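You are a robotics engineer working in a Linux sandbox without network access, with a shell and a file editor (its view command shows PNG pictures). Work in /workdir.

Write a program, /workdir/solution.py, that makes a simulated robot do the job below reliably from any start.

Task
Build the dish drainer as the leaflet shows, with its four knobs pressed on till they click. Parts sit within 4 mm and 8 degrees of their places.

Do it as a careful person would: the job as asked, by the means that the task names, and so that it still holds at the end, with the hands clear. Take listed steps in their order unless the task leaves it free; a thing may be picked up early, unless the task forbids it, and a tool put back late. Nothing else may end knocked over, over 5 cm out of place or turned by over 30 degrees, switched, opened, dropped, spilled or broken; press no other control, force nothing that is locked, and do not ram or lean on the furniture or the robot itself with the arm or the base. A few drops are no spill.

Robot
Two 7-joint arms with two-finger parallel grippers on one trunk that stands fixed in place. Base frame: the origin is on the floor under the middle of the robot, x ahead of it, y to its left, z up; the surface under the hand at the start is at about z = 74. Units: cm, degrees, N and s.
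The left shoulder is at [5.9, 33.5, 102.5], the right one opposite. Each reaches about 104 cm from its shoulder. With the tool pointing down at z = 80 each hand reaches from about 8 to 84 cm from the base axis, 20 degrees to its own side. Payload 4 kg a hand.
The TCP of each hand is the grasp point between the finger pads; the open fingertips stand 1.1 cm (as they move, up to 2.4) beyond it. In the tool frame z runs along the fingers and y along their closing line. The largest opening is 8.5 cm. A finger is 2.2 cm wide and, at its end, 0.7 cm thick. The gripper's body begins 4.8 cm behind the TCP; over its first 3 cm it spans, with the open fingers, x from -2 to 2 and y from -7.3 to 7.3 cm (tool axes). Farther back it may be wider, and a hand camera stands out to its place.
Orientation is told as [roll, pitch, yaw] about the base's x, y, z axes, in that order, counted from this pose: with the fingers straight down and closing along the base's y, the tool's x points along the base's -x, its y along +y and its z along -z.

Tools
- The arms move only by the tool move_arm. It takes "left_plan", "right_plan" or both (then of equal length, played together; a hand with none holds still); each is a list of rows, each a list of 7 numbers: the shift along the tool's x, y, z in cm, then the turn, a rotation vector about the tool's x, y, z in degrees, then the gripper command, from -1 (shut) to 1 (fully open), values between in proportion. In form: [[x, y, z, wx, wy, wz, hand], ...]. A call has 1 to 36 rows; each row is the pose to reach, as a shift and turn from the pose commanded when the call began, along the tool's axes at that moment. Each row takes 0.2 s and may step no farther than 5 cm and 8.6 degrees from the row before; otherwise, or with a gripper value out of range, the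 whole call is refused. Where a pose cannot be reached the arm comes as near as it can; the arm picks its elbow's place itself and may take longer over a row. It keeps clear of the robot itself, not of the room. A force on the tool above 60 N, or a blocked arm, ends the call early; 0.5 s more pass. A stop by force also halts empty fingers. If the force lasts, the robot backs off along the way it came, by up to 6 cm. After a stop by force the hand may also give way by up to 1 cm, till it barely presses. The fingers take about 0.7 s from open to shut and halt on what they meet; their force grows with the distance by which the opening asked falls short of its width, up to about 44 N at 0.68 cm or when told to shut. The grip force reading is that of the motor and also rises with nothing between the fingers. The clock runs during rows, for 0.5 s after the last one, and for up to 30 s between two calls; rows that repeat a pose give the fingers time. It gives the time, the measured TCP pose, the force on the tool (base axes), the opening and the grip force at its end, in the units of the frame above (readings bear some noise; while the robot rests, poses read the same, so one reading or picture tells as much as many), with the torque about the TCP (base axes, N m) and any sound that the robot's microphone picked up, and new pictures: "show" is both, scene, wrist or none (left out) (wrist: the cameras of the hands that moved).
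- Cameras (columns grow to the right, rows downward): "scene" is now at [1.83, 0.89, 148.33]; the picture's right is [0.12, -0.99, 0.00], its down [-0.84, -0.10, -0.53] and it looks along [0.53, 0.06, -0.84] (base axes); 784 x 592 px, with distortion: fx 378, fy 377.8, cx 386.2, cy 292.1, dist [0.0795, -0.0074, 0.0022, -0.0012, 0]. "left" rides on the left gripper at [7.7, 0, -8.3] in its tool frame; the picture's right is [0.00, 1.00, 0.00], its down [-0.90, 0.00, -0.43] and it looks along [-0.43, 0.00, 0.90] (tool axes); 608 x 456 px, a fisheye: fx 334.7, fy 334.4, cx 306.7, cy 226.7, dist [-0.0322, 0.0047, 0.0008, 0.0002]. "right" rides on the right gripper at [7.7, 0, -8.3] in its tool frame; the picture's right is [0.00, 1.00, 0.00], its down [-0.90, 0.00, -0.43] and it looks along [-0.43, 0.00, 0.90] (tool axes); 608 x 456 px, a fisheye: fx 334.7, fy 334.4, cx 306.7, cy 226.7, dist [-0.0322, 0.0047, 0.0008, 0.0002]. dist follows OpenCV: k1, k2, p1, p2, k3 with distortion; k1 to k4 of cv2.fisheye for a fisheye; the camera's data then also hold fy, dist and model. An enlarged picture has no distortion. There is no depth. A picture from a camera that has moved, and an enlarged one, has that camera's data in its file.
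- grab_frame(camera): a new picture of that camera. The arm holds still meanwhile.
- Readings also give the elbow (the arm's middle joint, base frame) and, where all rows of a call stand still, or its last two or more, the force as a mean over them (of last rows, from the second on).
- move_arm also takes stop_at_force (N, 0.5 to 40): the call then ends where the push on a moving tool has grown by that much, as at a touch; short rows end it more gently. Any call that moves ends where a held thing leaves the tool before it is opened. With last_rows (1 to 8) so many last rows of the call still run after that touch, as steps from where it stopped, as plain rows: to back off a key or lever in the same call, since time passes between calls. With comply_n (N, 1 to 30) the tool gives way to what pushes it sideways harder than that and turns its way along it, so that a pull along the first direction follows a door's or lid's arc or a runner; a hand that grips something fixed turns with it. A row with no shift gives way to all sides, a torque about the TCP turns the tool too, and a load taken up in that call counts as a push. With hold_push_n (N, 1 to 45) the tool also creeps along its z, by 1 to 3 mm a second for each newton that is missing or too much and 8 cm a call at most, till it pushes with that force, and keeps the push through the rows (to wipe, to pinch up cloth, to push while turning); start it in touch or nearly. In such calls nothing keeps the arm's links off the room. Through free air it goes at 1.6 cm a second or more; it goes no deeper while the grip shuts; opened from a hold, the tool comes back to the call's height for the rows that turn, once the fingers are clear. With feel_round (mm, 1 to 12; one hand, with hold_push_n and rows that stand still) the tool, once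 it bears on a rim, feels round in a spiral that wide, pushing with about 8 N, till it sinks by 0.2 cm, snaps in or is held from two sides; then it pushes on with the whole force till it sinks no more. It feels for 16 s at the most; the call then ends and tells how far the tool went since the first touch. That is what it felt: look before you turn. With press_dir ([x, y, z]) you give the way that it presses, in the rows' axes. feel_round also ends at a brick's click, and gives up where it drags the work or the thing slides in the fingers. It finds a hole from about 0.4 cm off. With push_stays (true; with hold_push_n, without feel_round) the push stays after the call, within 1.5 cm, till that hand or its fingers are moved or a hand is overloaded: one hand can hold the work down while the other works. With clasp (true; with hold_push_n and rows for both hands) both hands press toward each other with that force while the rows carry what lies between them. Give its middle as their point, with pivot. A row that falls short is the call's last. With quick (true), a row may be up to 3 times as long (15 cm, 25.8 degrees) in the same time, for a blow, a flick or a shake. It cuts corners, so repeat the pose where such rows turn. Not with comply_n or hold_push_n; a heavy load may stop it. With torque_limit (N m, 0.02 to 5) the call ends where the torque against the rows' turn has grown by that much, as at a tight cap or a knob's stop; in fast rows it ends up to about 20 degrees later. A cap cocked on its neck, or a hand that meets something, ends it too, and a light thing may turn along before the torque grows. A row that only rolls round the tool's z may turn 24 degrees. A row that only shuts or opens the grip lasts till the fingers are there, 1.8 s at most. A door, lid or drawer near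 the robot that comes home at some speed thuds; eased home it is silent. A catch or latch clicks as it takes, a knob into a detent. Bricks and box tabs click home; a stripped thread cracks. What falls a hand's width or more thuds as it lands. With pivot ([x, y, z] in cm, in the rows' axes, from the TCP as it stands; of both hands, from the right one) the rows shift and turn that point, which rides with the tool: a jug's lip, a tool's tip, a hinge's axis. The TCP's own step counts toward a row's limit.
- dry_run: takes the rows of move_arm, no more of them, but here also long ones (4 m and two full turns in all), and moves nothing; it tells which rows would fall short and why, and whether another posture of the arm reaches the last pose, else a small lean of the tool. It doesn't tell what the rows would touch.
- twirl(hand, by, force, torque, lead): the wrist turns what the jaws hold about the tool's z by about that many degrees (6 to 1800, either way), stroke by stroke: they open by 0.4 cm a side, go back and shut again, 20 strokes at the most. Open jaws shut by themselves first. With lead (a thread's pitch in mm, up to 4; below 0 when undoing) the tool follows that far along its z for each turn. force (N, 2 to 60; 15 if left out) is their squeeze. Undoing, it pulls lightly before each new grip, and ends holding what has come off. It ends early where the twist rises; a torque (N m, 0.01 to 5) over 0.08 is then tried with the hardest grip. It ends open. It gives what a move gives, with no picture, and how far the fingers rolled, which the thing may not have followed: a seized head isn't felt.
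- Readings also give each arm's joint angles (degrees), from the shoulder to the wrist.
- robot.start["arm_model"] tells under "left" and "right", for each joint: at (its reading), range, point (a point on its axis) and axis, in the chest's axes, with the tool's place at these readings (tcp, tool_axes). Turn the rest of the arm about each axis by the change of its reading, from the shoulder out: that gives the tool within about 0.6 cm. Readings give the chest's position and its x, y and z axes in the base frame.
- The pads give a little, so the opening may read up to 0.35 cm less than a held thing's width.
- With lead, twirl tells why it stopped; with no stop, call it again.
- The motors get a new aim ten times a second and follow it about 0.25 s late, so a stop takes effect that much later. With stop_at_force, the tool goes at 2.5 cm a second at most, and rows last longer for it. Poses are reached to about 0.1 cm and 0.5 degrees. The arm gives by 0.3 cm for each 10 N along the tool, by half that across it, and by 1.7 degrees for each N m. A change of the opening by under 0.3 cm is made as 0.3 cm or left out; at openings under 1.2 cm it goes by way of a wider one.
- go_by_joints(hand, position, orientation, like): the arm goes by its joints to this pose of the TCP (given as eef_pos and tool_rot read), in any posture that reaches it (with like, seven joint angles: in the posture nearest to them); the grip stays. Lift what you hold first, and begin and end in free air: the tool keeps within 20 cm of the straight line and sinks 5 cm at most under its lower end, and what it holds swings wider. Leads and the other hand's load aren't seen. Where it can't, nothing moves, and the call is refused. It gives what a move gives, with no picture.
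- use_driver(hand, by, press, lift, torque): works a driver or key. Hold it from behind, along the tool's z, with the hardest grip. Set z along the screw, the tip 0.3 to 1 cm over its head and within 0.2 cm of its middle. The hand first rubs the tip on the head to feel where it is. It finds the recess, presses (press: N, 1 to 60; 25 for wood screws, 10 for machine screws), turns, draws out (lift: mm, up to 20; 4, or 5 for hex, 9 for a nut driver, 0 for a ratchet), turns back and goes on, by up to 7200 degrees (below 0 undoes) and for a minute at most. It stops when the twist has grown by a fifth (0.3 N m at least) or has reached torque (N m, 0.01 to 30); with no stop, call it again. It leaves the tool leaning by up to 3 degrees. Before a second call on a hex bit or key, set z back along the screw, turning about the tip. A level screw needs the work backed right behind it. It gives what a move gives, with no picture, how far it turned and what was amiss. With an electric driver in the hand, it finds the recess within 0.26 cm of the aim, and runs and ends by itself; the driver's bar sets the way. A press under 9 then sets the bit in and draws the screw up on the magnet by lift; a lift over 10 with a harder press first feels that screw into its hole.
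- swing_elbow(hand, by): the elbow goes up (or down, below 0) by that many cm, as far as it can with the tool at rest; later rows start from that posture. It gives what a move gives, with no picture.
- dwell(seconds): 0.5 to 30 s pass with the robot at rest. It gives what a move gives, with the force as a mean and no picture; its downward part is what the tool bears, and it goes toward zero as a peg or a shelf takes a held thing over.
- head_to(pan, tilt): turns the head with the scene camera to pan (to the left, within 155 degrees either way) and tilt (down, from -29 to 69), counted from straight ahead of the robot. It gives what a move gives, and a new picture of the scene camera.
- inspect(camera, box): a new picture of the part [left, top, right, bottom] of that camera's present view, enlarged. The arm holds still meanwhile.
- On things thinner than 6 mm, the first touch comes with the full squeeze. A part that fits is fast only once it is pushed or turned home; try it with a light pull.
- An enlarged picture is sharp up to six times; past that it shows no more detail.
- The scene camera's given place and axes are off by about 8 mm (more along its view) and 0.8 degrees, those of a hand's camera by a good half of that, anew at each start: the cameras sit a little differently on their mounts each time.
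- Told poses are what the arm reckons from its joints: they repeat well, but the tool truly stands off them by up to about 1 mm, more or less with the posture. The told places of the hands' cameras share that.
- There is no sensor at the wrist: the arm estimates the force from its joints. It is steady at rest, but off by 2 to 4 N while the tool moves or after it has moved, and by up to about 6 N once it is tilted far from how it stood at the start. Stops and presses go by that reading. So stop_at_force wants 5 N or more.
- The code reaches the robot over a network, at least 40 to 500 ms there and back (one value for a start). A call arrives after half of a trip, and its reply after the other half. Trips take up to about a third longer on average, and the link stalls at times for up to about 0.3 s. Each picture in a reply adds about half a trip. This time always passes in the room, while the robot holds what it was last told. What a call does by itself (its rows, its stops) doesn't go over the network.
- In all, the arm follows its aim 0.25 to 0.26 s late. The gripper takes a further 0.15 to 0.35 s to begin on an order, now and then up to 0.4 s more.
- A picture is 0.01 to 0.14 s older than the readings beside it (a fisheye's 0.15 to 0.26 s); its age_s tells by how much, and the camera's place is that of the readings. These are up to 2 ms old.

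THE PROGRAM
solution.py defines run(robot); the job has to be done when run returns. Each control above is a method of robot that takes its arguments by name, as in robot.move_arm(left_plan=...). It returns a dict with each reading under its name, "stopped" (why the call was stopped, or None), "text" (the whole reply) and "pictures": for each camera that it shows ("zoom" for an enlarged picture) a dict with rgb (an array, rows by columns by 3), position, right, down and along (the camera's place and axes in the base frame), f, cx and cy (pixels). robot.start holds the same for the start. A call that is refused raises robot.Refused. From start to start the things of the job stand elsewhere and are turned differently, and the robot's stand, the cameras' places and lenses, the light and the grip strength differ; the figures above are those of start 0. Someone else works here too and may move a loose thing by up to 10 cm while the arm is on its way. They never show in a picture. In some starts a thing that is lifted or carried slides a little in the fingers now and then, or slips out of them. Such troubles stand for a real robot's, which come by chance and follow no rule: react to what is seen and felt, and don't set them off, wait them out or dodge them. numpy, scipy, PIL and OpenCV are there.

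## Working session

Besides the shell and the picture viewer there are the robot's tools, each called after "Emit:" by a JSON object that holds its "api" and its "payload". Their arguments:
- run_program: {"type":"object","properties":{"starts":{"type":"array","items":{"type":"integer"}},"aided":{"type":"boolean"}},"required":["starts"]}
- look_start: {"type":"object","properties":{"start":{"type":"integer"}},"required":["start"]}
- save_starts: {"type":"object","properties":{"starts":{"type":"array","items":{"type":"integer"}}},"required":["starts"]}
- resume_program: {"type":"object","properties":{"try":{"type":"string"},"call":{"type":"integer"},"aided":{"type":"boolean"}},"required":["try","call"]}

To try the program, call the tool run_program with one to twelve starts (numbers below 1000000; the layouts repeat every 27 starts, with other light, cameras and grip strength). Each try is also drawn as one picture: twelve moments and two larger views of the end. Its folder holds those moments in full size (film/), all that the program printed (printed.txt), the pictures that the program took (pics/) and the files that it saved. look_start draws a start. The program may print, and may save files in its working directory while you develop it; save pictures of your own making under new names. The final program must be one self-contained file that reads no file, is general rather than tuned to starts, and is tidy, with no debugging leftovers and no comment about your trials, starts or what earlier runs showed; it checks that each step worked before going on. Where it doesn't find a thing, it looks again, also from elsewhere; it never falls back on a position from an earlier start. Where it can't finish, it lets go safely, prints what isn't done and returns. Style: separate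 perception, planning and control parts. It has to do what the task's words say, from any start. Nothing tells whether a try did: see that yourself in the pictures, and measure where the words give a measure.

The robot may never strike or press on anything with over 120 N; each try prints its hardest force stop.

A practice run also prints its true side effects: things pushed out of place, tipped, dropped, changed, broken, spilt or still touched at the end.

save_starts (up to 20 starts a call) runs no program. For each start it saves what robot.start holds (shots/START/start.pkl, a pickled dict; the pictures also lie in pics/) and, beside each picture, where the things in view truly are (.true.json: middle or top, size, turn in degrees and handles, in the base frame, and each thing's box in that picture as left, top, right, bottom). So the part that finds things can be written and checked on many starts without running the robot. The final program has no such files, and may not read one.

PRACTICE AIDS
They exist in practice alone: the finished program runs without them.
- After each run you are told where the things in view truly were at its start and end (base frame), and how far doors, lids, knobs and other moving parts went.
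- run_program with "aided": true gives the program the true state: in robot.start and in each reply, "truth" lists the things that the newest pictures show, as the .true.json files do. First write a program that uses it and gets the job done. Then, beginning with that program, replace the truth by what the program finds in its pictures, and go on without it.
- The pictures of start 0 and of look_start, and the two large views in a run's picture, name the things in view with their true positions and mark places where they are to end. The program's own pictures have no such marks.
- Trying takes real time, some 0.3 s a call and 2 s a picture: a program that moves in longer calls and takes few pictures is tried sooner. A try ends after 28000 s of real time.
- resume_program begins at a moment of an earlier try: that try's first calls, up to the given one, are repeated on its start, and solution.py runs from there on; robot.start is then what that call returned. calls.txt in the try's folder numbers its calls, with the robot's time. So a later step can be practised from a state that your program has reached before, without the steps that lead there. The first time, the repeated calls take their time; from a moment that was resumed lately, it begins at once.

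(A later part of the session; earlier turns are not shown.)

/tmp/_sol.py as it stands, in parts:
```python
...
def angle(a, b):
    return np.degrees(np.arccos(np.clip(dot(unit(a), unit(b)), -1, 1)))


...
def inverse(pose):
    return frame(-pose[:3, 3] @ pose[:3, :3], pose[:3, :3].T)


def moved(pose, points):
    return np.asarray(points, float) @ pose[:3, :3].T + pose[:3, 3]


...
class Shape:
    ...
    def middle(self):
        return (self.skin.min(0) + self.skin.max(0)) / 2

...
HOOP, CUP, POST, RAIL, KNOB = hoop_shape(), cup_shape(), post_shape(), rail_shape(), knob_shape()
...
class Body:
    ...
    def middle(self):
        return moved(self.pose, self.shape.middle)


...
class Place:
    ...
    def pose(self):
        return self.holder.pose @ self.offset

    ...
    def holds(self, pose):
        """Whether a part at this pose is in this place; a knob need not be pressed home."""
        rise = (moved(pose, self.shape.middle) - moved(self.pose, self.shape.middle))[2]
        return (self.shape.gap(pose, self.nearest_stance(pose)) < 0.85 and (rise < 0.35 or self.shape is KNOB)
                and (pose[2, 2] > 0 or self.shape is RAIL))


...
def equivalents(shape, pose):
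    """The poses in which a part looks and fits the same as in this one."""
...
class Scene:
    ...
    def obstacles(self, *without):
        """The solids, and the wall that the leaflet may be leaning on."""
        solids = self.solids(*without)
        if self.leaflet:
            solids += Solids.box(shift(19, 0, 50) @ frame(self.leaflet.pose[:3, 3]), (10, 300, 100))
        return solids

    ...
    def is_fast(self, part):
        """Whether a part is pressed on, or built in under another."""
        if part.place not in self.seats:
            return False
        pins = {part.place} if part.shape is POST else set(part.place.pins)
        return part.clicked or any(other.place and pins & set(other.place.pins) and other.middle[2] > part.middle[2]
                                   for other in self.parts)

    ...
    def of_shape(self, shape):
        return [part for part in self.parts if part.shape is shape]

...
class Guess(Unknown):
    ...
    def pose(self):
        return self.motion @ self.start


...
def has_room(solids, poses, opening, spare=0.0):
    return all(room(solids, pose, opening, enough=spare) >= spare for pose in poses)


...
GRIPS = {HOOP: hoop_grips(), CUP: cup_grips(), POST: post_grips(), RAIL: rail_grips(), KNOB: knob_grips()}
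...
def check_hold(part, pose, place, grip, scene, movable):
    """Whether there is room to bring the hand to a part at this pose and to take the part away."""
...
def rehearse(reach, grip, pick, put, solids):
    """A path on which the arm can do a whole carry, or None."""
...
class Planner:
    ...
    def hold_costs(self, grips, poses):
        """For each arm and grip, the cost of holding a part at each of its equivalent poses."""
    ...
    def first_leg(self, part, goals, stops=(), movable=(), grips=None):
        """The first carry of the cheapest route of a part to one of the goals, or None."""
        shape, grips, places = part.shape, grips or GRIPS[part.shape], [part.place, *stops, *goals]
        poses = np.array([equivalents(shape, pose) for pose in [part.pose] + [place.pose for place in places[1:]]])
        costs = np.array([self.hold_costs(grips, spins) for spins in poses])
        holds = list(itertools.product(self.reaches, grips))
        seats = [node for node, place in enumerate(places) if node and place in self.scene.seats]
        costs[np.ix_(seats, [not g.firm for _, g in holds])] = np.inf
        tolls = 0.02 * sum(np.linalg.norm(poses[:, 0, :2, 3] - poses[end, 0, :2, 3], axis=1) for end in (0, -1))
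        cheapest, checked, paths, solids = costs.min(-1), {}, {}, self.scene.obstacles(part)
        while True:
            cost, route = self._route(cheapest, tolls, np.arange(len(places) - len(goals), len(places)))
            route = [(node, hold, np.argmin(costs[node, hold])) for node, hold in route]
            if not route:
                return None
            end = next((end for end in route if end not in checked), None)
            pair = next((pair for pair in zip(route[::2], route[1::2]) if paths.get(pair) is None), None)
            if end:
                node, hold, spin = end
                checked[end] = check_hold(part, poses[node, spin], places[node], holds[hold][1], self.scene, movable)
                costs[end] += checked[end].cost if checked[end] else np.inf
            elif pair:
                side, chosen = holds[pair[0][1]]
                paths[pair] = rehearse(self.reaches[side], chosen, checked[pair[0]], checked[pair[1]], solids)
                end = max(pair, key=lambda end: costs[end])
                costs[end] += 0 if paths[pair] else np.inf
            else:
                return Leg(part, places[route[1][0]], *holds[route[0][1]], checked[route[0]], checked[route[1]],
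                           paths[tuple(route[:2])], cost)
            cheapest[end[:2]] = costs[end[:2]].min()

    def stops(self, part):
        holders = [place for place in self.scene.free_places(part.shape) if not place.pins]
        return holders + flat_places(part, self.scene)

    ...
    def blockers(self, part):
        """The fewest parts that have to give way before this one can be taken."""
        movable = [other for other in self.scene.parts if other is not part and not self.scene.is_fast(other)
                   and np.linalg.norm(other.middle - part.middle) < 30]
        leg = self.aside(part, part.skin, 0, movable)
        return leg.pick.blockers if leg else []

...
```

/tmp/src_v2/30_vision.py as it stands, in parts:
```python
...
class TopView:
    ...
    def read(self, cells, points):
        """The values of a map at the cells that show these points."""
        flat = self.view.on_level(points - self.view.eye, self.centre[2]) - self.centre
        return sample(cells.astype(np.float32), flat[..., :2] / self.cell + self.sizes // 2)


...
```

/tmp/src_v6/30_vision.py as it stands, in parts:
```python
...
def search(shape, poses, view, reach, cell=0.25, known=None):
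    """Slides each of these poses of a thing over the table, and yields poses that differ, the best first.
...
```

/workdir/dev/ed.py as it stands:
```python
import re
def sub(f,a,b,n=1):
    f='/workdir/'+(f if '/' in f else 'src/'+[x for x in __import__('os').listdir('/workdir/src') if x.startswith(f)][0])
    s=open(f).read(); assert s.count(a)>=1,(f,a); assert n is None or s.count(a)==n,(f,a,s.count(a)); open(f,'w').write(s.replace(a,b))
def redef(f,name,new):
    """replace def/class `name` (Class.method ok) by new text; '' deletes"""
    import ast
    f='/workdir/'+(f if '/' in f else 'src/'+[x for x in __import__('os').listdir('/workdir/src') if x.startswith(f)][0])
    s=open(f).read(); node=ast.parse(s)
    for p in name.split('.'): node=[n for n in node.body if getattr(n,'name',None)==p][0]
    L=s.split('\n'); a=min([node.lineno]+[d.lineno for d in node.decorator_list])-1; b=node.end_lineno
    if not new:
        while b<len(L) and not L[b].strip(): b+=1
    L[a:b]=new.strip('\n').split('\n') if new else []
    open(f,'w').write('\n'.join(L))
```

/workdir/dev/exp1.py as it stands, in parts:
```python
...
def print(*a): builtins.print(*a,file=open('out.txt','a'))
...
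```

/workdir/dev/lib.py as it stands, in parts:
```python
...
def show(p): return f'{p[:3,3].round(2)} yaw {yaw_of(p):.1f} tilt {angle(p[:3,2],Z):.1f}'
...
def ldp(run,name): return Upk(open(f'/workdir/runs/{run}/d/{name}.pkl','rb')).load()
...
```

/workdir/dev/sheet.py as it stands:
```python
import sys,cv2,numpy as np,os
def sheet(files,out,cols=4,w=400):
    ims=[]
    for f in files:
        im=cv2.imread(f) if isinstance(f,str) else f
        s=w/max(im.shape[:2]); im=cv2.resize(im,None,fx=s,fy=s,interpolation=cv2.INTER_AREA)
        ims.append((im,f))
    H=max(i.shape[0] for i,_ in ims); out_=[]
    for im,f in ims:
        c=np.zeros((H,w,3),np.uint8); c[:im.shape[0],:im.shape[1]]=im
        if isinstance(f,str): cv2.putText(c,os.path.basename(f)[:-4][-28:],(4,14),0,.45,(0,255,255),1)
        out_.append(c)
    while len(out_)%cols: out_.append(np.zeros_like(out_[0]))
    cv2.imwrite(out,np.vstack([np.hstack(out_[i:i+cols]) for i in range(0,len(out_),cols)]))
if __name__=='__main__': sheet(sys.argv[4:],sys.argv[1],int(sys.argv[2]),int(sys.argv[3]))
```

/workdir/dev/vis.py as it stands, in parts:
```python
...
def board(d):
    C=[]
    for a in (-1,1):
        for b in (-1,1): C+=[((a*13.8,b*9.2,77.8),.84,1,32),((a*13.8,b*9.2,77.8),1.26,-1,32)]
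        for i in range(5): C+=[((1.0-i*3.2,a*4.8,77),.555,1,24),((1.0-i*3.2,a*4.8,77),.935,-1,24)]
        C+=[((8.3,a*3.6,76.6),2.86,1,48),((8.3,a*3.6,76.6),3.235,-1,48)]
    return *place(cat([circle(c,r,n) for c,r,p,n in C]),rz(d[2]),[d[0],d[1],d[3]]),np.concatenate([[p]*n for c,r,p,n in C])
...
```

```bash
cd /workdir; cat > /tmp/stat.py <<'P'
import glob,re,collections,numpy as np
real=collections.defaultdict(list)
for f in sorted(glob.glob('runs/02[1-6]_*/out.txt')):
    sights=[]; shape=None; cur=None
    for l in open(f):
        m=re.search(r'^\s*\d+\s+\d+\s+sight (\w+) \[',l)
        if m: shape=m.group(1)
        m=re.search(r'sight = S\(\[([^\]]*)\] up \[([^\]]*)\] sup ([\d.]+) ev (-?\d+) seen ([\d.]+)',l)
        if m: sights.append((shape,np.array(m.group(1).split(),float),float(m.group(3)),int(m.group(4)),float(m.group(5))))
        m=re.search(r'carry Leg\((\w+) \[([^\]]*)\] tilt [\d.]+( \[err [^\]]*\] t[\d.]+\])?( placed)?',l)
        if m: cur=(m.group(1),np.array(m.group(2).split(),float),m.group(4))
        if cur and ('take = width' in l or 'could not be taken' in l or 'not where it was' in l or 'met something' in l):
            c=[s for s in sights if s[0]==cur[0] and np.linalg.norm(s[1]-cur[1])<6]
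            if c and not cur[2] and cur[0] not in ('cup',): real[cur[0],'take = ' in l].append((c[-1][2],c[-1][3],c[-1][4],f[5:].split('/')[0][-3:]))
            cur=None
for k in sorted(real):
    v=sorted(set(real[k])); print(k,len(v),' '.join(f'{a:.2f}/{b}/{c}({d})' for a,b,c,d in (v[:14] if k[1] else v[-14:])))
P
python /tmp/stat.py; grep -n "class Sighting" -A32 src/30_vision.py
```

```text
('hoop', True) 4 0.73/169/2.6(157) 0.74/197/2.9(149) 0.75/189/2.7(142) 0.79/230/3.0(149)
('knob', False) 15 0.85/84/2.1(115) 0.85/84/2.2(115) 0.85/85/2.2(115) 0.85/86/2.1(115) 0.85/86/2.2(115) 0.85/87/2.1(115) 0.86/86/2.1(115) 0.86/86/2.2(115) 0.86/87/2.1(115) 0.86/87/2.2(115) 0.86/88/2.1(115) 0.86/89/2.2(115) 0.87/88/2.2(115) 0.93/99/2.1(115)
('knob', True) 40 0.76/83/2.4(138) 0.81/109/2.9(109) 0.85/86/2.1(115) 0.86/102/2.5(109) 0.86/103/2.5(137) 0.88/91/2.1(141) 0.88/108/2.5(151) 0.88/109/2.5(115) 0.88/109/2.5(137) 0.88/109/2.5(141) 0.89/108/2.5(138) 0.89/108/2.5(142) 0.89/108/2.6(109) 0.89/109/2.5(147)
('post', False) 36 0.48/51/2.7(157) 0.48/52/3.1(157) 0.49/27/1.5(157) 0.49/42/2.1(157) 0.49/47/2.2(157) 0.49/52/2.6(157) 0.49/56/2.6(157) 0.50/38/1.9(157) 0.51/55/2.7(157) 0.53/43/1.7(157) 0.55/46/1.4(157) 0.59/48/1.5(149) 0.59/59/1.7(149) 0.61/67/2.0(157)
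('post', True) 5 0.62/109/3.1(110) 0.70/137/3.0(138) 0.80/182/3.1(110) 0.80/195/2.8(154) 0.82/194/3.2(110)
('rail', True) 5 0.81/289/2.7(141) 0.81/290/2.7(139) 0.82/298/2.7(142) 0.84/313/2.7(147) 0.84/314/2.7(138)
269:class Sighting:
270-    """A pose that was fitted to pictures."""
271-    pose: np.ndarray
272-    support: float
273-    evidence: float  # against other poses: each edge that shows adds to it, each missing one takes away
274-    seen: float      # how much of the outline was in view, as a share of what one free view shows
275-    end_seen: bool   # whether the pictures tell which end is which
276-
277-    @classmethod
278-    def of(cls, shape, pose, views, solids):
279-        scores, ends = edge_scores(shape, pose, views, solids), wrong_ends(shape, pose, views, solids)
280-        return cls(pose, scores.sum() / max(len(scores), 20) / (1 + np.mean(ends or 0)),
281-                   (scores - 0.35).sum() - 40 * sum(ends),
282-                   len(scores) / len(shape.outline(pose, views[0].eye).points), bool(ends) or not shape.ends)
283-
284-
285-def best_first(sightings):
286-    return sorted(sightings, key=lambda sighting: -sighting.evidence)
287-
288-
289-def measure(guesses, views, solids):
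290-    """Fits things of which the first is the least well known, and gives a sighting of each."""
291-    views = [copy.copy(view) for view in views]
292-    scan(guesses[0], views, others_than(guesses[0], guesses, solids))
293-    fit(guesses, views, solids, camera_errors=[[Unknown(np.eye(4), view.doubt, 0.04)] for view in views])
294-    return [Sighting.of(guess.shape, guess.pose, views, others_than(guess, guesses, solids)) for guess in guesses]
295-
296-
297-def refine(shape, pose, views, solids, shifts, turns, axes=None):
298-    """The sighting near this pose that fits the pictures best."""
299-    return measure([Guess(shape, pose, shifts, turns, frame(moved(pose, shape.middle), axes))], views, solids)[0]
300-
301-
```

```bash
cd /workdir; cat > /tmp/t142.py <<'P'
exec(open('/workdir/dev/lib.py').read())
J=ldp('026_start142','s623'); sc=J.scene; pl=J.planner
for p in sc.parts: print(p.shape.name,p.middle.round(1),round(angle(p.pose[:3,2],Z)),bool(p.place),sc.is_fast(p))
print('board',show(sc.board.pose),'shunned',len(pl.shunned))
k=[p for p in sc.of_shape(KNOB) if p.middle[1]>5 and p.middle[2]>76][0]
print(moved(inverse(sc.board.pose),k.middle))
mov=[o for o in sc.parts if o is not k and not sc.is_fast(o) and np.linalg.norm(o.middle-k.middle)<30]
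t=time.time()
poses=equivalents(KNOB,k.pose); costs=pl.hold_costs(GRIPS[KNOB],poses).reshape(2,len(GRIPS[KNOB]),-1).min(0)
for i,g in enumerate(GRIPS[KNOB]):
    res=[]
    for s in np.where(np.isfinite(costs[i]))[0]:
        tool=poses[s]@g.tool
        if has_room(sc.obstacles(k,*mov),[tool],g.width+g.spare/2):
            h=check_hold(k,poses[s],None,g,sc,mov)
            if h: res.append((s,[b.shape.name for b in h.blockers]))
        if len(res)>2: break
    print(i,np.isfinite(costs[i]).sum(),res)
print(time.time()-t, len(pl.stops(k)))
P
OMP_NUM_THREADS=1 python /tmp/t142.py; grep -v locate runs/026_start142/out.txt | tail -22 | cut -c1-200
```

```text
hoop [51.2 14.9 79.6] 0 True False
hoop [51.4 18.1 79.6] 0 True False
hoop [51.6 21.3 79.6] 0 True False
post [41.  -3.7 80.5] 0 True True
post [42.6 23.8 80.6] 0 True True
post [59.3 -4.8 80.5] 0 True True
rail [60.1  9.  83.9] 0 True False
cup [46.8  1.5 79.8] 0 True False
cup [54.   1.  79.8] 0 True False
knob [ 43.5 -37.2  74.9] 0 False False
knob [35.6 10.2 74.9] 0 False False
knob [ 53.4 -19.7  76.1] 0 False False
hoop [50.8  8.  79.6] 8 True False
hoop [51.1 12.3 79.6] 8 True False
post [60.9 22.7 80.4] 0 True True
rail [41.7 10.1 83.9] 0 True False
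knob [52.2  9.3 76.5] 180 False False
board [50.92  9.53 73.98] yaw -93.5 tilt 0.0 shunned 0
[0.181 1.332 2.5  ]
0 0 []
1 0 []
2 0 []
3 0 []
4 0 []
5 0 []
6 0 []
7 0 []
8 0 []
9 0 []
10 0 []
11 0 []
12 0 []
13 0 []
14 0 []
15 19 []
16 18 []
17 21 [(np.int64(0), ['hoop', 'cup', 'hoop', 'hoop', 'rail']), (np.int64(1), ['hoop', 'hoop', 'hoop', 'hoop', 'rail']), (np.int64(14), ['rail', 'cup', 'hoop', 'hoop'])]
18 21 [(np.int64(2), ['rail', 'cup', 'hoop', 'hoop']), (np.int64(7), ['cup', 'cup', 'hoop', 'rail']), (np.int64(8), ['cup', 'cup', 'hoop', 'rail'])]
19 24 [(np.int64(0), ['hoop', 'cup', 'hoop', 'hoop', 'rail']), (np.int64(1), ['hoop', 'hoop', 'hoop', 'hoop', 'rail']), (np.int64(6), ['hoop', 'hoop', 'hoop', 'rail', 'hoop'])]
20 24 [(np.int64(0), ['hoop', 'rail', 'cup', 'hoop', 'hoop']), (np.int64(2), ['rail', 'cup', 'hoop', 'hoop']), (np.int64(3), ['rail', 'cup', 'cup', 'hoop'])]
21 24 [(np.int64(0), ['hoop', 'cup', 'hoop', 'hoop', 'rail']), (np.int64(1), ['hoop', 'hoop', 'hoop', 'rail']), (np.int64(2), ['hoop', 'hoop', 'hoop', 'rail'])]
22 24 [(np.int64(0), ['hoop', 'rail', 'cup', 'hoop', 'hoop']), (np.int64(1), ['hoop', 'rail', 'cup', 'hoop', 'hoop']), (np.int64(2), ['rail', 'cup', 'hoop', 'hoop'])]
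23 24 [(np.int64(0), ['hoop', 'cup', 'hoop', 'hoop']), (np.int64(1), ['hoop', 'hoop', 'hoop']), (np.int64(2), ['hoop', 'hoop', 'hoop'])]
24 0 []
25 24 [(np.int64(0), ['hoop', 'cup', 'hoop', 'hoop']), (np.int64(1), ['hoop', 'hoop', 'hoop']), (np.int64(2), ['hoop', 'hoop', 'hoop'])]
26 0 []
27 0 []
28 0 []
29 0 []
30 0 []
31 0 []
32 0 []
33 0 []
34 0 []
35 0 []
36 0 []
37 0 []
3.399200439453125 441
 614  1625     confirm = True hoop [51.64 21.31 79.6 ] tilt 0.0 [err [ 0.04  0.01 -0.1 ] t0] placed hoop [-0.08  0.03 -0.15 -0.43 -0.3  -0.05] sup 0.43 seen 2.1
 614  1626     confirm = True rail [60.1   8.97 83.88] tilt 0.0 [err [ 0.   -0.03 -0.02] t0] placed rail [ 0.02  0.01 -0.04  0.28  3.81 -0.01] sup 0.80 seen 2.1
 614  1627     confirm = True cup [46.82  1.46 79.83] tilt 0.0 [err [-0.08 -0.04  0.03] t0] placed cup [-0.01  0.04 -0.07 -0.06  0.41 -0.02] sup 0.81 seen 2.3
 614  1628     confirm = True cup [54.    1.02 79.83] tilt 0.0 [err [-0.1  -0.08  0.03] t0] placed cup [ 0.09  0.03 -0.06 -0.59  0.75  0.01] sup 0.86 seen 1.6
 614  1629     confirm = True hoop [50.82  7.97 79.56] tilt 8.0 [err [ 0.02 -0.13 -0.14] t8] placed hoop [ 0.1  -0.07  0.13  0.48  0.2   0.03] sup 0.33 seen 1.5
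 614  1630     confirm = True hoop [51.09 12.28 79.56] tilt 8.0 [err [-0.01  0.08 -0.14] t8] placed hoop [-0.03 -0.05  0.02 -0.36  0.24 -0.03] sup 0.72 seen 1.7
 614  1630     confirm = True post [60.87 22.71 80.4 ] tilt 0.1 [err [-0.03 -0.09 -0.2 ] t0] placed post [ 0.   -0.04 -0.12 -0.04 -0.03 -0.  ] sup 0.59 seen 1.4
 614  1631     confirm = True rail [41.73 10.09 83.88] tilt 0.0 [err [ 0.03 -0.11 -0.02] t0] placed rail [-0.02  0.06 -0.06  0.08  1.28  0.01] sup 0.82 seen 2.5
 614  1631   find knob [52.83 10.63 84.6 ]
 615  1635    sight knob [53.25 10.   75.48] 4.42126704035519
 623  1654    sight = S([52.24  9.27 77.38] up [ 0. -0. -1.] sup 0.86 ev 139 seen 2.7)
 629  1767   free knob [52.24  9.27 76.48] tilt 180.0 [err [16.64 -0.93  1.58] t0]
 629  2091    drag knob [52.24  9.27 76.48] tilt 180.0 [err [16.64 -0.93  1.58] t0]
 629  2091    drag = False
 629  2091    dismiss knob [52.24  9.27 76.48] tilt 180.0 [err [16.64 -0.93  1.58] t0]
 629  2091   find knob [52.83 10.63 84.6 ]
 630  2104    sight knob [53.25 10.   75.48] 4.42126704035519
 638  2137    sight knob [ 42.25 -36.    75.48] 4.42126704035519
 650  2162    sight knob [34.25 10.   75.48] 4.42126704035519
 664  2193    sight knob [49.5  10.25 75.48] 4.42126704035519
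 704  2271   find !! Stuck no knob is left in sight that a hand can take
 706  2274  END
```

```bash
cd /workdir; cat src/50_motion.py
```

```text
# ======================================================================================
# Planning: reach, room for the hand, paths
# ======================================================================================

DOWN = np.diag([-1.0, 1.0, -1.0])  # the tool's axes at roll, pitch and yaw 0
ROW_STEP, ROW_TURN = 4.0, 7.0
WIDE_OPEN = 8.5
MAST = Solids.rod((-2, 0, 70), (-2, 0, 145), 4) + Solids.rod((0, 0, 141), (0, 0, 156), 9)


def tool_pose(position, tilt, heading):
    return frame(position, rotation(tilt) @ rotation(heading * Z) @ DOWN)


def ramp(values, start, end):
    """0 up to the start, 1 at the end and endless beyond it."""
    share = np.maximum((values - start) / (end - start), 0)
    return np.where(share > 1, np.inf, share ** 2)


def signed_angle(a, b, about):
    return np.degrees(np.arctan2(dot(np.cross(a, b), about), dot(a, b)))


def joint_angles(links, hinges):
    """The twists and bends of a chain, from the directions of its four links and five hinges."""
    twists = [signed_angle(a, b, link) for a, b, link in zip(hinges, hinges[1:], links)]
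    bends = [signed_angle(a, b, hinge) for a, b, hinge in zip(links, links[1:], hinges[1:])]
    return np.stack([*itertools.chain(*zip(twists, bends)), twists[-1]], -1)


class Reach:
    """An arm's kinematics: which postures reach a pose, and how the joints follow a path."""
    SWIVELS = np.array([15.0, 35.0, -5.0, 55.0])  # how far outward the elbow may stand
    MARGINS = np.array([12, 8, 12, 5, 15, 4, 12])  # kept from the joints' limits
    THICKNESS = 5.5

    def __init__(self, start, side):
        model, chest = start["arm_model"][side], frame(start["chest position"], np.array(start["chest axes"]).T)
        self.at, self.limits = np.array(model["at"]), np.array(model["range"]).T
        self.points, self.axes = moved(chest, model["point"]), unit(model["axis"]) @ chest[:3, :3].T
        self.tool = chest @ frame(model["tcp"], Rotation.from_matrix(np.array(model["tool_axes"]).T).as_matrix())
        links = np.diff([*self.points[1::2], self.tool[:3, 3]], axis=0)
        self.upper_arm, self.forearm, self.hand = np.linalg.norm(links, axis=1)
        self.shoulder, self.outward = self.points[1], np.sign(self.points[1, 1])
        self.longest = self.upper_arm + self.forearm - 0.7
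        self.signs = np.ones(7)
        self.signs[::2] = np.sign(dot(self.axes[::2], np.array([Z, *links])))
        self.offsets = self.at - self.signs * joint_angles(self.axes[::2] * self.signs[::2, None],
                                                           [Y, *self.axes[1::2], self.tool[:3, 1]])
        self.parking = tool_pose((42, 48 * self.outward, 104), -30 * self.outward * X, -90 * self.outward)
        self.body = MAST

    def wrist(self, poses):
        return poses[..., :3, 3] - self.hand * poses[..., :3, 2]

    def chain(self, joints):
        """The tool's pose, and a point and the direction of each joint's axis."""
        turns = np.tile(np.eye(4), (7, 1, 1))
        turns[:, :3, :3] = rotation(self.axes * (joints - self.at)[:, None])
        turns[:, :3, 3] = self.points - dot(turns[:, :3, :3], self.points[:, None])
        turns = np.array(list(itertools.accumulate(turns, np.matmul)))
        return (turns[-1] @ self.tool, dot(turns[:, :3, :3], self.points[:, None]) + turns[:, :3, 3],
                dot(turns[:, :3, :3], self.axes[:, None]))

    def follow(self, joints, poses):
        """The joint angles at each pose of a path: the robot moves its joints as little as it can."""
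        found = []
        for pose in poses:
            for _ in range(2):
                tool, points, axes = self.chain(joints)
                slopes = np.hstack([np.cross(axes, tool[:3, 3] - points) / 30, axes]).T
                miss = [*np.degrees(pose[:3, 3] - tool[:3, 3]) / 30, *rotation_vector(pose[:3, :3] @ tool[:3, :3].T)]
                joints = joints + slopes.T @ np.linalg.solve(slopes @ slopes.T + 1e-5 * np.eye(6), miss)
            found.append(joints)
        return np.array(found)

    def spare(self, postures, solids):
        """What each posture has to spare: to the limits, to straight joints, in elbow height and in room."""
        corners = np.array([[*points[1::2], tool[:3, 3] - 14 * tool[:3, 2]]
                            for tool, points, _ in map(self.chain, postures)])
        spine = np.linspace(corners[:, :-1], corners[:, 1:], 8).reshape(-1, 3)
        gaps = (solids + self.body).distance(spine, 10).reshape(8, -1, 3).min((0, 2)) - self.THICKNESS - 1.5
        return np.c_[np.minimum(postures - self.limits[0], self.limits[1] - postures) - self.MARGINS,
                     postures[:, [3, 5]] - 12, corners[:, 1, 2] - self.shoulder[2] - 8, gaps]

    def can_take(self, joints, postures, solids):
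        """Whether the arm can go on from these joint angles through these postures."""
        spare = self.spare(np.vstack([joints, postures]), solids)
        return (spare[1:] >= np.minimum(spare[0] - 1, 0)).all() and (spare[-1] >= np.minimum(spare[0], 0)).all()

    def can_follow(self, joints, poses, solids):
        return self.can_take(joints, self.follow(joints, poses), solids)

    def starts_for(self, pose, onward, solids):
        """The postures at a pose from which the arm can go onward through further poses."""
        return (joints for joints in self.postures(pose)
                if (self.spare(np.vstack([joints, *self.follow(joints, onward)]), solids) >= 0).all())

    def _postures(self, poses):
        """Rough joint angles and their strain for each pose and swivel."""
        line = (self.wrist(poses) - self.shoulder)[:, None]
        length, way = np.linalg.norm(line, axis=-1, keepdims=True), unit(line)
        along = (self.upper_arm ** 2 - self.forearm ** 2 + length ** 2) / (2 * length)
        swivels = np.radians(self.SWIVELS)[:, None]
        aside = np.cos(swivels) * unit(Z - way[..., 2:] * way) + np.sin(swivels) * self.outward * unit(np.cross(Z, way))
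        elbow = along * way + aside * np.sqrt(np.maximum(self.upper_arm ** 2 - along ** 2, 1))
        links = [Z, unit(elbow), unit(line - elbow), poses[:, None, :3, 2]]
        hinges = [unit(np.cross(a, b)) for a, b in zip(links, links[1:])]
        hinges[0] = np.where(dot(hinges[0], hinges[1])[..., None] < -0.5, -hinges[0], hinges[0])
        joints = (self.offsets + self.signs * joint_angles(links, [Y, *hinges, poses[:, None, :3, 1]]) + 180) % 360 - 180
        margins = np.minimum(joints - self.limits[0], self.limits[1] - joints) - self.MARGINS
        return joints, (ramp(-margins, -np.array([40, 20, 40, 12, 50, 18, 40]), -2).sum(-1)
                        + ramp(-joints[..., 5], -35, -15) + 2 * ramp(length[..., 0], self.longest - 5, self.longest)
                        + 0.15 * np.arange(len(self.SWIVELS)) + np.abs(joints[..., 6]) / 1000)

    def strain(self, poses):
        """How near the arm is to its limits at each pose: 0 at ease, endless out of reach."""
        return self._postures(poses)[1].min(1)

    def postures(self, pose):
        """Joint angles that put the tool at a pose, the easiest first."""
        joints, strains = (found[0] for found in self._postures(pose[None]))
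        return [self.follow(joints[i], [pose])[0] for i in np.argsort(strains) if np.isfinite(strains[i])]

    def solids(self, joints):
        """The arm without its hand."""
        corners = [self.shoulder - 30 * Z, *self.chain(joints)[1][1::2]]
        return sum((Solids.rod(a, b, self.THICKNESS) for a, b in zip(corners, corners[1:])), Solids())

    def leaned_into_reach(self, pose):
        """The pose, leaned about the TCP as far as is needed to bring the wrist within reach."""
        axis = unit(np.cross(pose[:3, 3] - self.shoulder, Z))
        for _ in range(30):
            length = np.linalg.norm(self.wrist(pose) - self.shoulder)
            if 30 <= length <= self.longest:
                break
            pose = frame(pose[:3, 3], rotation(axis if length > 30 else -axis) @ pose[:3, :3])
        return pose


def reaches_of(start):
    """Both arms' kinematics, each keeping clear of the other arm as it stands when parked."""
    reaches = {side: Reach(start, side) for side in ("left", "right")}
    for reach, other in itertools.permutations(reaches.values()):
        reach.body += (other.solids(other.postures(other.parking)[0])
                       + sum(hand_solids(WIDE_OPEN), Solids()).at(other.parking))
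    return reaches


@functools.lru_cache(None)
def hand_points(opening):
    """Points on the hand in the tool frame, the gap that each should keep, and balls that enclose them."""
    skins = [solids.skin(spacing) for solids, spacing in zip(hand_solids(opening), (0.6, 1.0, 2.0, 1.4))]
    points, gaps = np.vstack(skins), np.repeat((0.04, 0.25, 0.9, 0.7), [len(skin) for skin in skins])
    ball = np.unique(points // (5, 4, 3), axis=0, return_inverse=True)[1].ravel()
    centres = np.array([points[ball == i].mean(0) for i in range(ball.max() + 1)])
    radii = np.zeros(len(centres))
    np.maximum.at(radii, ball, np.linalg.norm(points - centres[ball], axis=1) + gaps)
    return points, gaps, ball, centres, radii


def room(solids, pose, opening, load=None, enough=1.0):
    """The least spare gap between the solids and the hand with its load, as far as it is below enough."""
    points, gaps, ball, centres, radii = hand_points(round(opening, 1))
    close = (solids.distance(moved(pose, centres), 6.0) - radii < enough)[ball]
    spare = [enough]
    if close.any():
        spare.append((solids.distance(moved(pose, points[close]), enough + 1) - gaps[close]).min())
    if load is not None:
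        spare.append(solids.distance(moved(pose, load), enough).min())
    return min(spare)


def has_room(solids, poses, opening, spare=0.0):
    return all(room(solids, pose, opening, enough=spare) >= spare for pose in poses)


def straight(start, end, step=ROW_STEP, turn_step=ROW_TURN):
    """Poses from one, not included, to another."""
    way, twist = end[:3, 3] - start[:3, 3], rotation_vector(end[:3, :3] @ start[:3, :3].T)
    count = int(max(np.linalg.norm(way) / step, np.linalg.norm(twist) / turn_step)) + 1
    return [frame(start[:3, 3] + share * way, rotation(share * twist) @ start[:3, :3])
            for share in np.arange(1, count + 1) / count]


def through(start, *corners, step=ROW_STEP):
    return [pose for a, b in zip((start, *corners), corners) for pose in straight(a, b, step)]


def attitude(pose):
    """A tool pose's tilt and heading."""
    tilt = swing(-Z, pose[:3, 2])
    ahead = -rotation(-tilt) @ pose[:3, 0]
    return tilt, np.degrees(np.arctan2(ahead[1], ahead[0]))


def within_reach(reach, start, poses):
    """A path with the tool leaned where the arm would fall short; its end stays."""
    path = [start]
    for pose in [reach.leaned_into_reach(pose) for pose in poses[:-1]] + [poses[-1]]:
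        if max(difference(path[-1], pose)) > 0.02:
            path += straight(path[-1], pose)
    return path[1:] or [poses[-1]]


def crossing(reach, start, end, height, bow, long_way):
    """Poses that go up to a height, across in a bow toward the robot, and down to the end."""
    (tilt, heading), (last_tilt, last_heading) = attitude(start), attitude(end)
    roll = (last_heading - heading + 180) % 360 - 180
    roll -= 360 * np.sign(roll) * long_way
    first, last = (np.array([*pose[:2, 3], max(height, pose[2, 3])]) for pose in (start, end))
    turning = np.hypot(roll, np.linalg.norm(last_tilt - tilt))
    count = int(max((np.linalg.norm(last - first) + 2 * abs(bow)) / ROW_STEP, turning / ROW_TURN) * 1.05) + 1
    across = [tool_pose(first + share * (last - first) - bow * np.sin(np.pi * share) * X,
                        tilt + share * (last_tilt - tilt), heading + share * roll)
              for share in np.arange(1, count + 1) / count]
    return within_reach(reach, start, straight(start, frame(first, start[:3, :3])) + across + straight(across[-1], end))


def find_path(reach, joints, start, end, solids, opening, load=None, onward=()):
    """The lowest crossing that keeps clear of the solids and lets the arm go onward, or None."""
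    around = solids + reach.body
    least = min(room(around, pose, opening, load) for pose in (start, end)) - 0.1
    failures = collections.Counter()

    def is_clear(pose):
        aside = min(np.linalg.norm(pose[:2, 3] - p[:2, 3]) for p in (start, end))
        return room(around, pose, opening, load) >= min(1.0, least + 0.2 * aside)

    for backs, bow, rise, long_way in itertools.product(((0, 0), (0, 8), (8, 0), (8, 8)), (0, 10, -10),
                                                        (0, 2, 4, 7, 10, 14, 19, 26, 34), (False, True)):
        if failures[long_way, bow] < 2:
            first, last = (pose @ shift(0, 0, -back) for pose, back in zip((start, end), backs))
            height = min(start[2, 3], end[2, 3]) + rise
            path = straight(start, first) + crossing(reach, first, last, height, bow, long_way) + straight(last, end)
            if not reach.can_follow(joints, [*path, *onward], Solids()):
                failures[long_way, bow] += 1
            elif (all(is_clear(pose) for a, b in zip([start] + path, path) for pose in straight(a, b, 1.5, 3.0))
                  and reach.can_follow(joints, path, solids)):
                return path
    return None


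def find_swing(reach, joints, start, end, solids, opening, onward=()):
    """A way to a new posture: poses up into free air, postures there, and poses down to the end; or None."""
    around = solids + reach.body

    def climb(posture, pose, back, height):
        clear = pose @ shift(0, 0, -back)
        path = within_reach(reach, pose, through(pose, clear, raised(clear, max(height - clear[2, 3], 0))))
        postures = reach.follow(posture, path)
        least = room(around, pose, opening, enough=0.5) - 0.1
        if reach.can_take(posture, postures, solids) and has_room(around, path, opening, least):
            return path, postures[-1]
        return None

    goals = list(reach.starts_for(end, onward, solids))
    home = reach.postures(reach.parking)[:1]
    for via, height, goal in itertools.product(([], home), (98, 106, 114), goals):
        up, down = (climb(posture, pose, 0, height) or climb(posture, pose, 10, height)
                    for posture, pose in ((joints, start), (goal, end)))
        if up and down:
            corners = [up[1], *via, down[1]]
            stages = [stage for a, b in zip(corners, corners[1:])
                      for stage in np.linspace(a, b, int(np.abs(b - a).max() / 60) + 2)[1:]]
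            sweep = np.vstack([np.linspace(a, b, 9)[1:] for a, b in zip([up[1]] + stages, stages)])
            if (reach.can_take(up[1], sweep, solids)
                    and has_room(around, [reach.chain(posture)[0] for posture in sweep], opening, 2.0)):
                return up[0], stages, down[0][::-1] + [end]
    return None
```

```bash
cd /workdir; cat > /tmp/e1.py <<'P'
exec(open('/workdir/dev/ed.py').read())
sub('55',"cheapest, checked, paths, solids = costs.min(-1), {}, {}, self.scene.obstacles(part)","cheapest, checked, paths = costs.min(-1), {}, {}")
sub('55',"""                side, chosen = holds[pair[0][1]]
                paths[pair] = rehearse(self.reaches[side], chosen, checked[pair[0]], checked[pair[1]], solids)
""","""                (side, chosen), (pick, put) = holds[pair[0][1]], map(checked.get, pair)
                paths[pair] = rehearse(self.reaches[side], chosen, pick, put, self.scene.obstacles(part, *pick.blockers))
""")
P
python /tmp/e1.py; cat > /tmp/t142.py <<'P'
exec(open('/workdir/dev/lib.py').read())
J=ldp('026_start142','s623'); sc=J.scene; pl=J.planner
k=[p for p in sc.of_shape(KNOB) if p.middle[1]>5 and p.middle[2]>76][0]
t=time.time()
import cProfile,pstats
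pr=cProfile.Profile(); pr.enable()
b=pl.blockers(k); pr.disable(); print([(x.shape.name,x.middle.round(1)) for x in b],time.time()-t)
pstats.Stats(pr).sort_stats('cumtime').print_stats(14)
P
OMP_NUM_THREADS=1 python /tmp/t142.py | cut -c1-200
```

```text
[('cup', array([46.8,  1.5, 79.8])), ('cup', array([54. ,  1. , 79.8])), ('hoop', array([50.8,  8. , 79.6]))] 45.44101357460022
         8445304 function calls (8445292 primitive calls) in 45.437 seconds

   Ordered by: cumulative time
   List reduced from 270 to 14 due to restriction <14>

   ncalls  tottime  percall  cumtime  percall filename:lineno(function)
        1    0.000    0.000   45.437   45.437 /tmp/_sol.py:1823(blockers)
        1    0.002    0.002   45.433   45.433 /tmp/_sol.py:1788(aside)
        1    0.064    0.064   43.941   43.941 /tmp/_sol.py:1753(first_leg)
     1776    0.046    0.000   40.719    0.023 /tmp/_sol.py:1658(check_hold)
     4583    0.325    0.000   40.673    0.009 /tmp/_sol.py:1666(fit_without)
    18608    0.061    0.000   37.305    0.002 /tmp/_sol.py:1394(has_room)
    18762    0.018    0.000   37.228    0.002 {built-in method builtins.all}
    40999    0.049    0.000   37.226    0.001 /tmp/_sol.py:1395(<genexpr>)
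    22391    0.582    0.000   37.178    0.002 /tmp/_sol.py:1382(room)
    46954    0.873    0.000   36.568    0.001 /tmp/_sol.py:155(distance)
    93908    8.284    0.000   33.590    0.000 /tmp/_sol.py:141(_distances)
   502084   20.063    0.000   20.063    0.000 {method 'reduce' of 'numpy.ufunc' objects}
   140870    0.077    0.000   12.970    0.000 {method 'max' of 'numpy.ndarray' objects}
```

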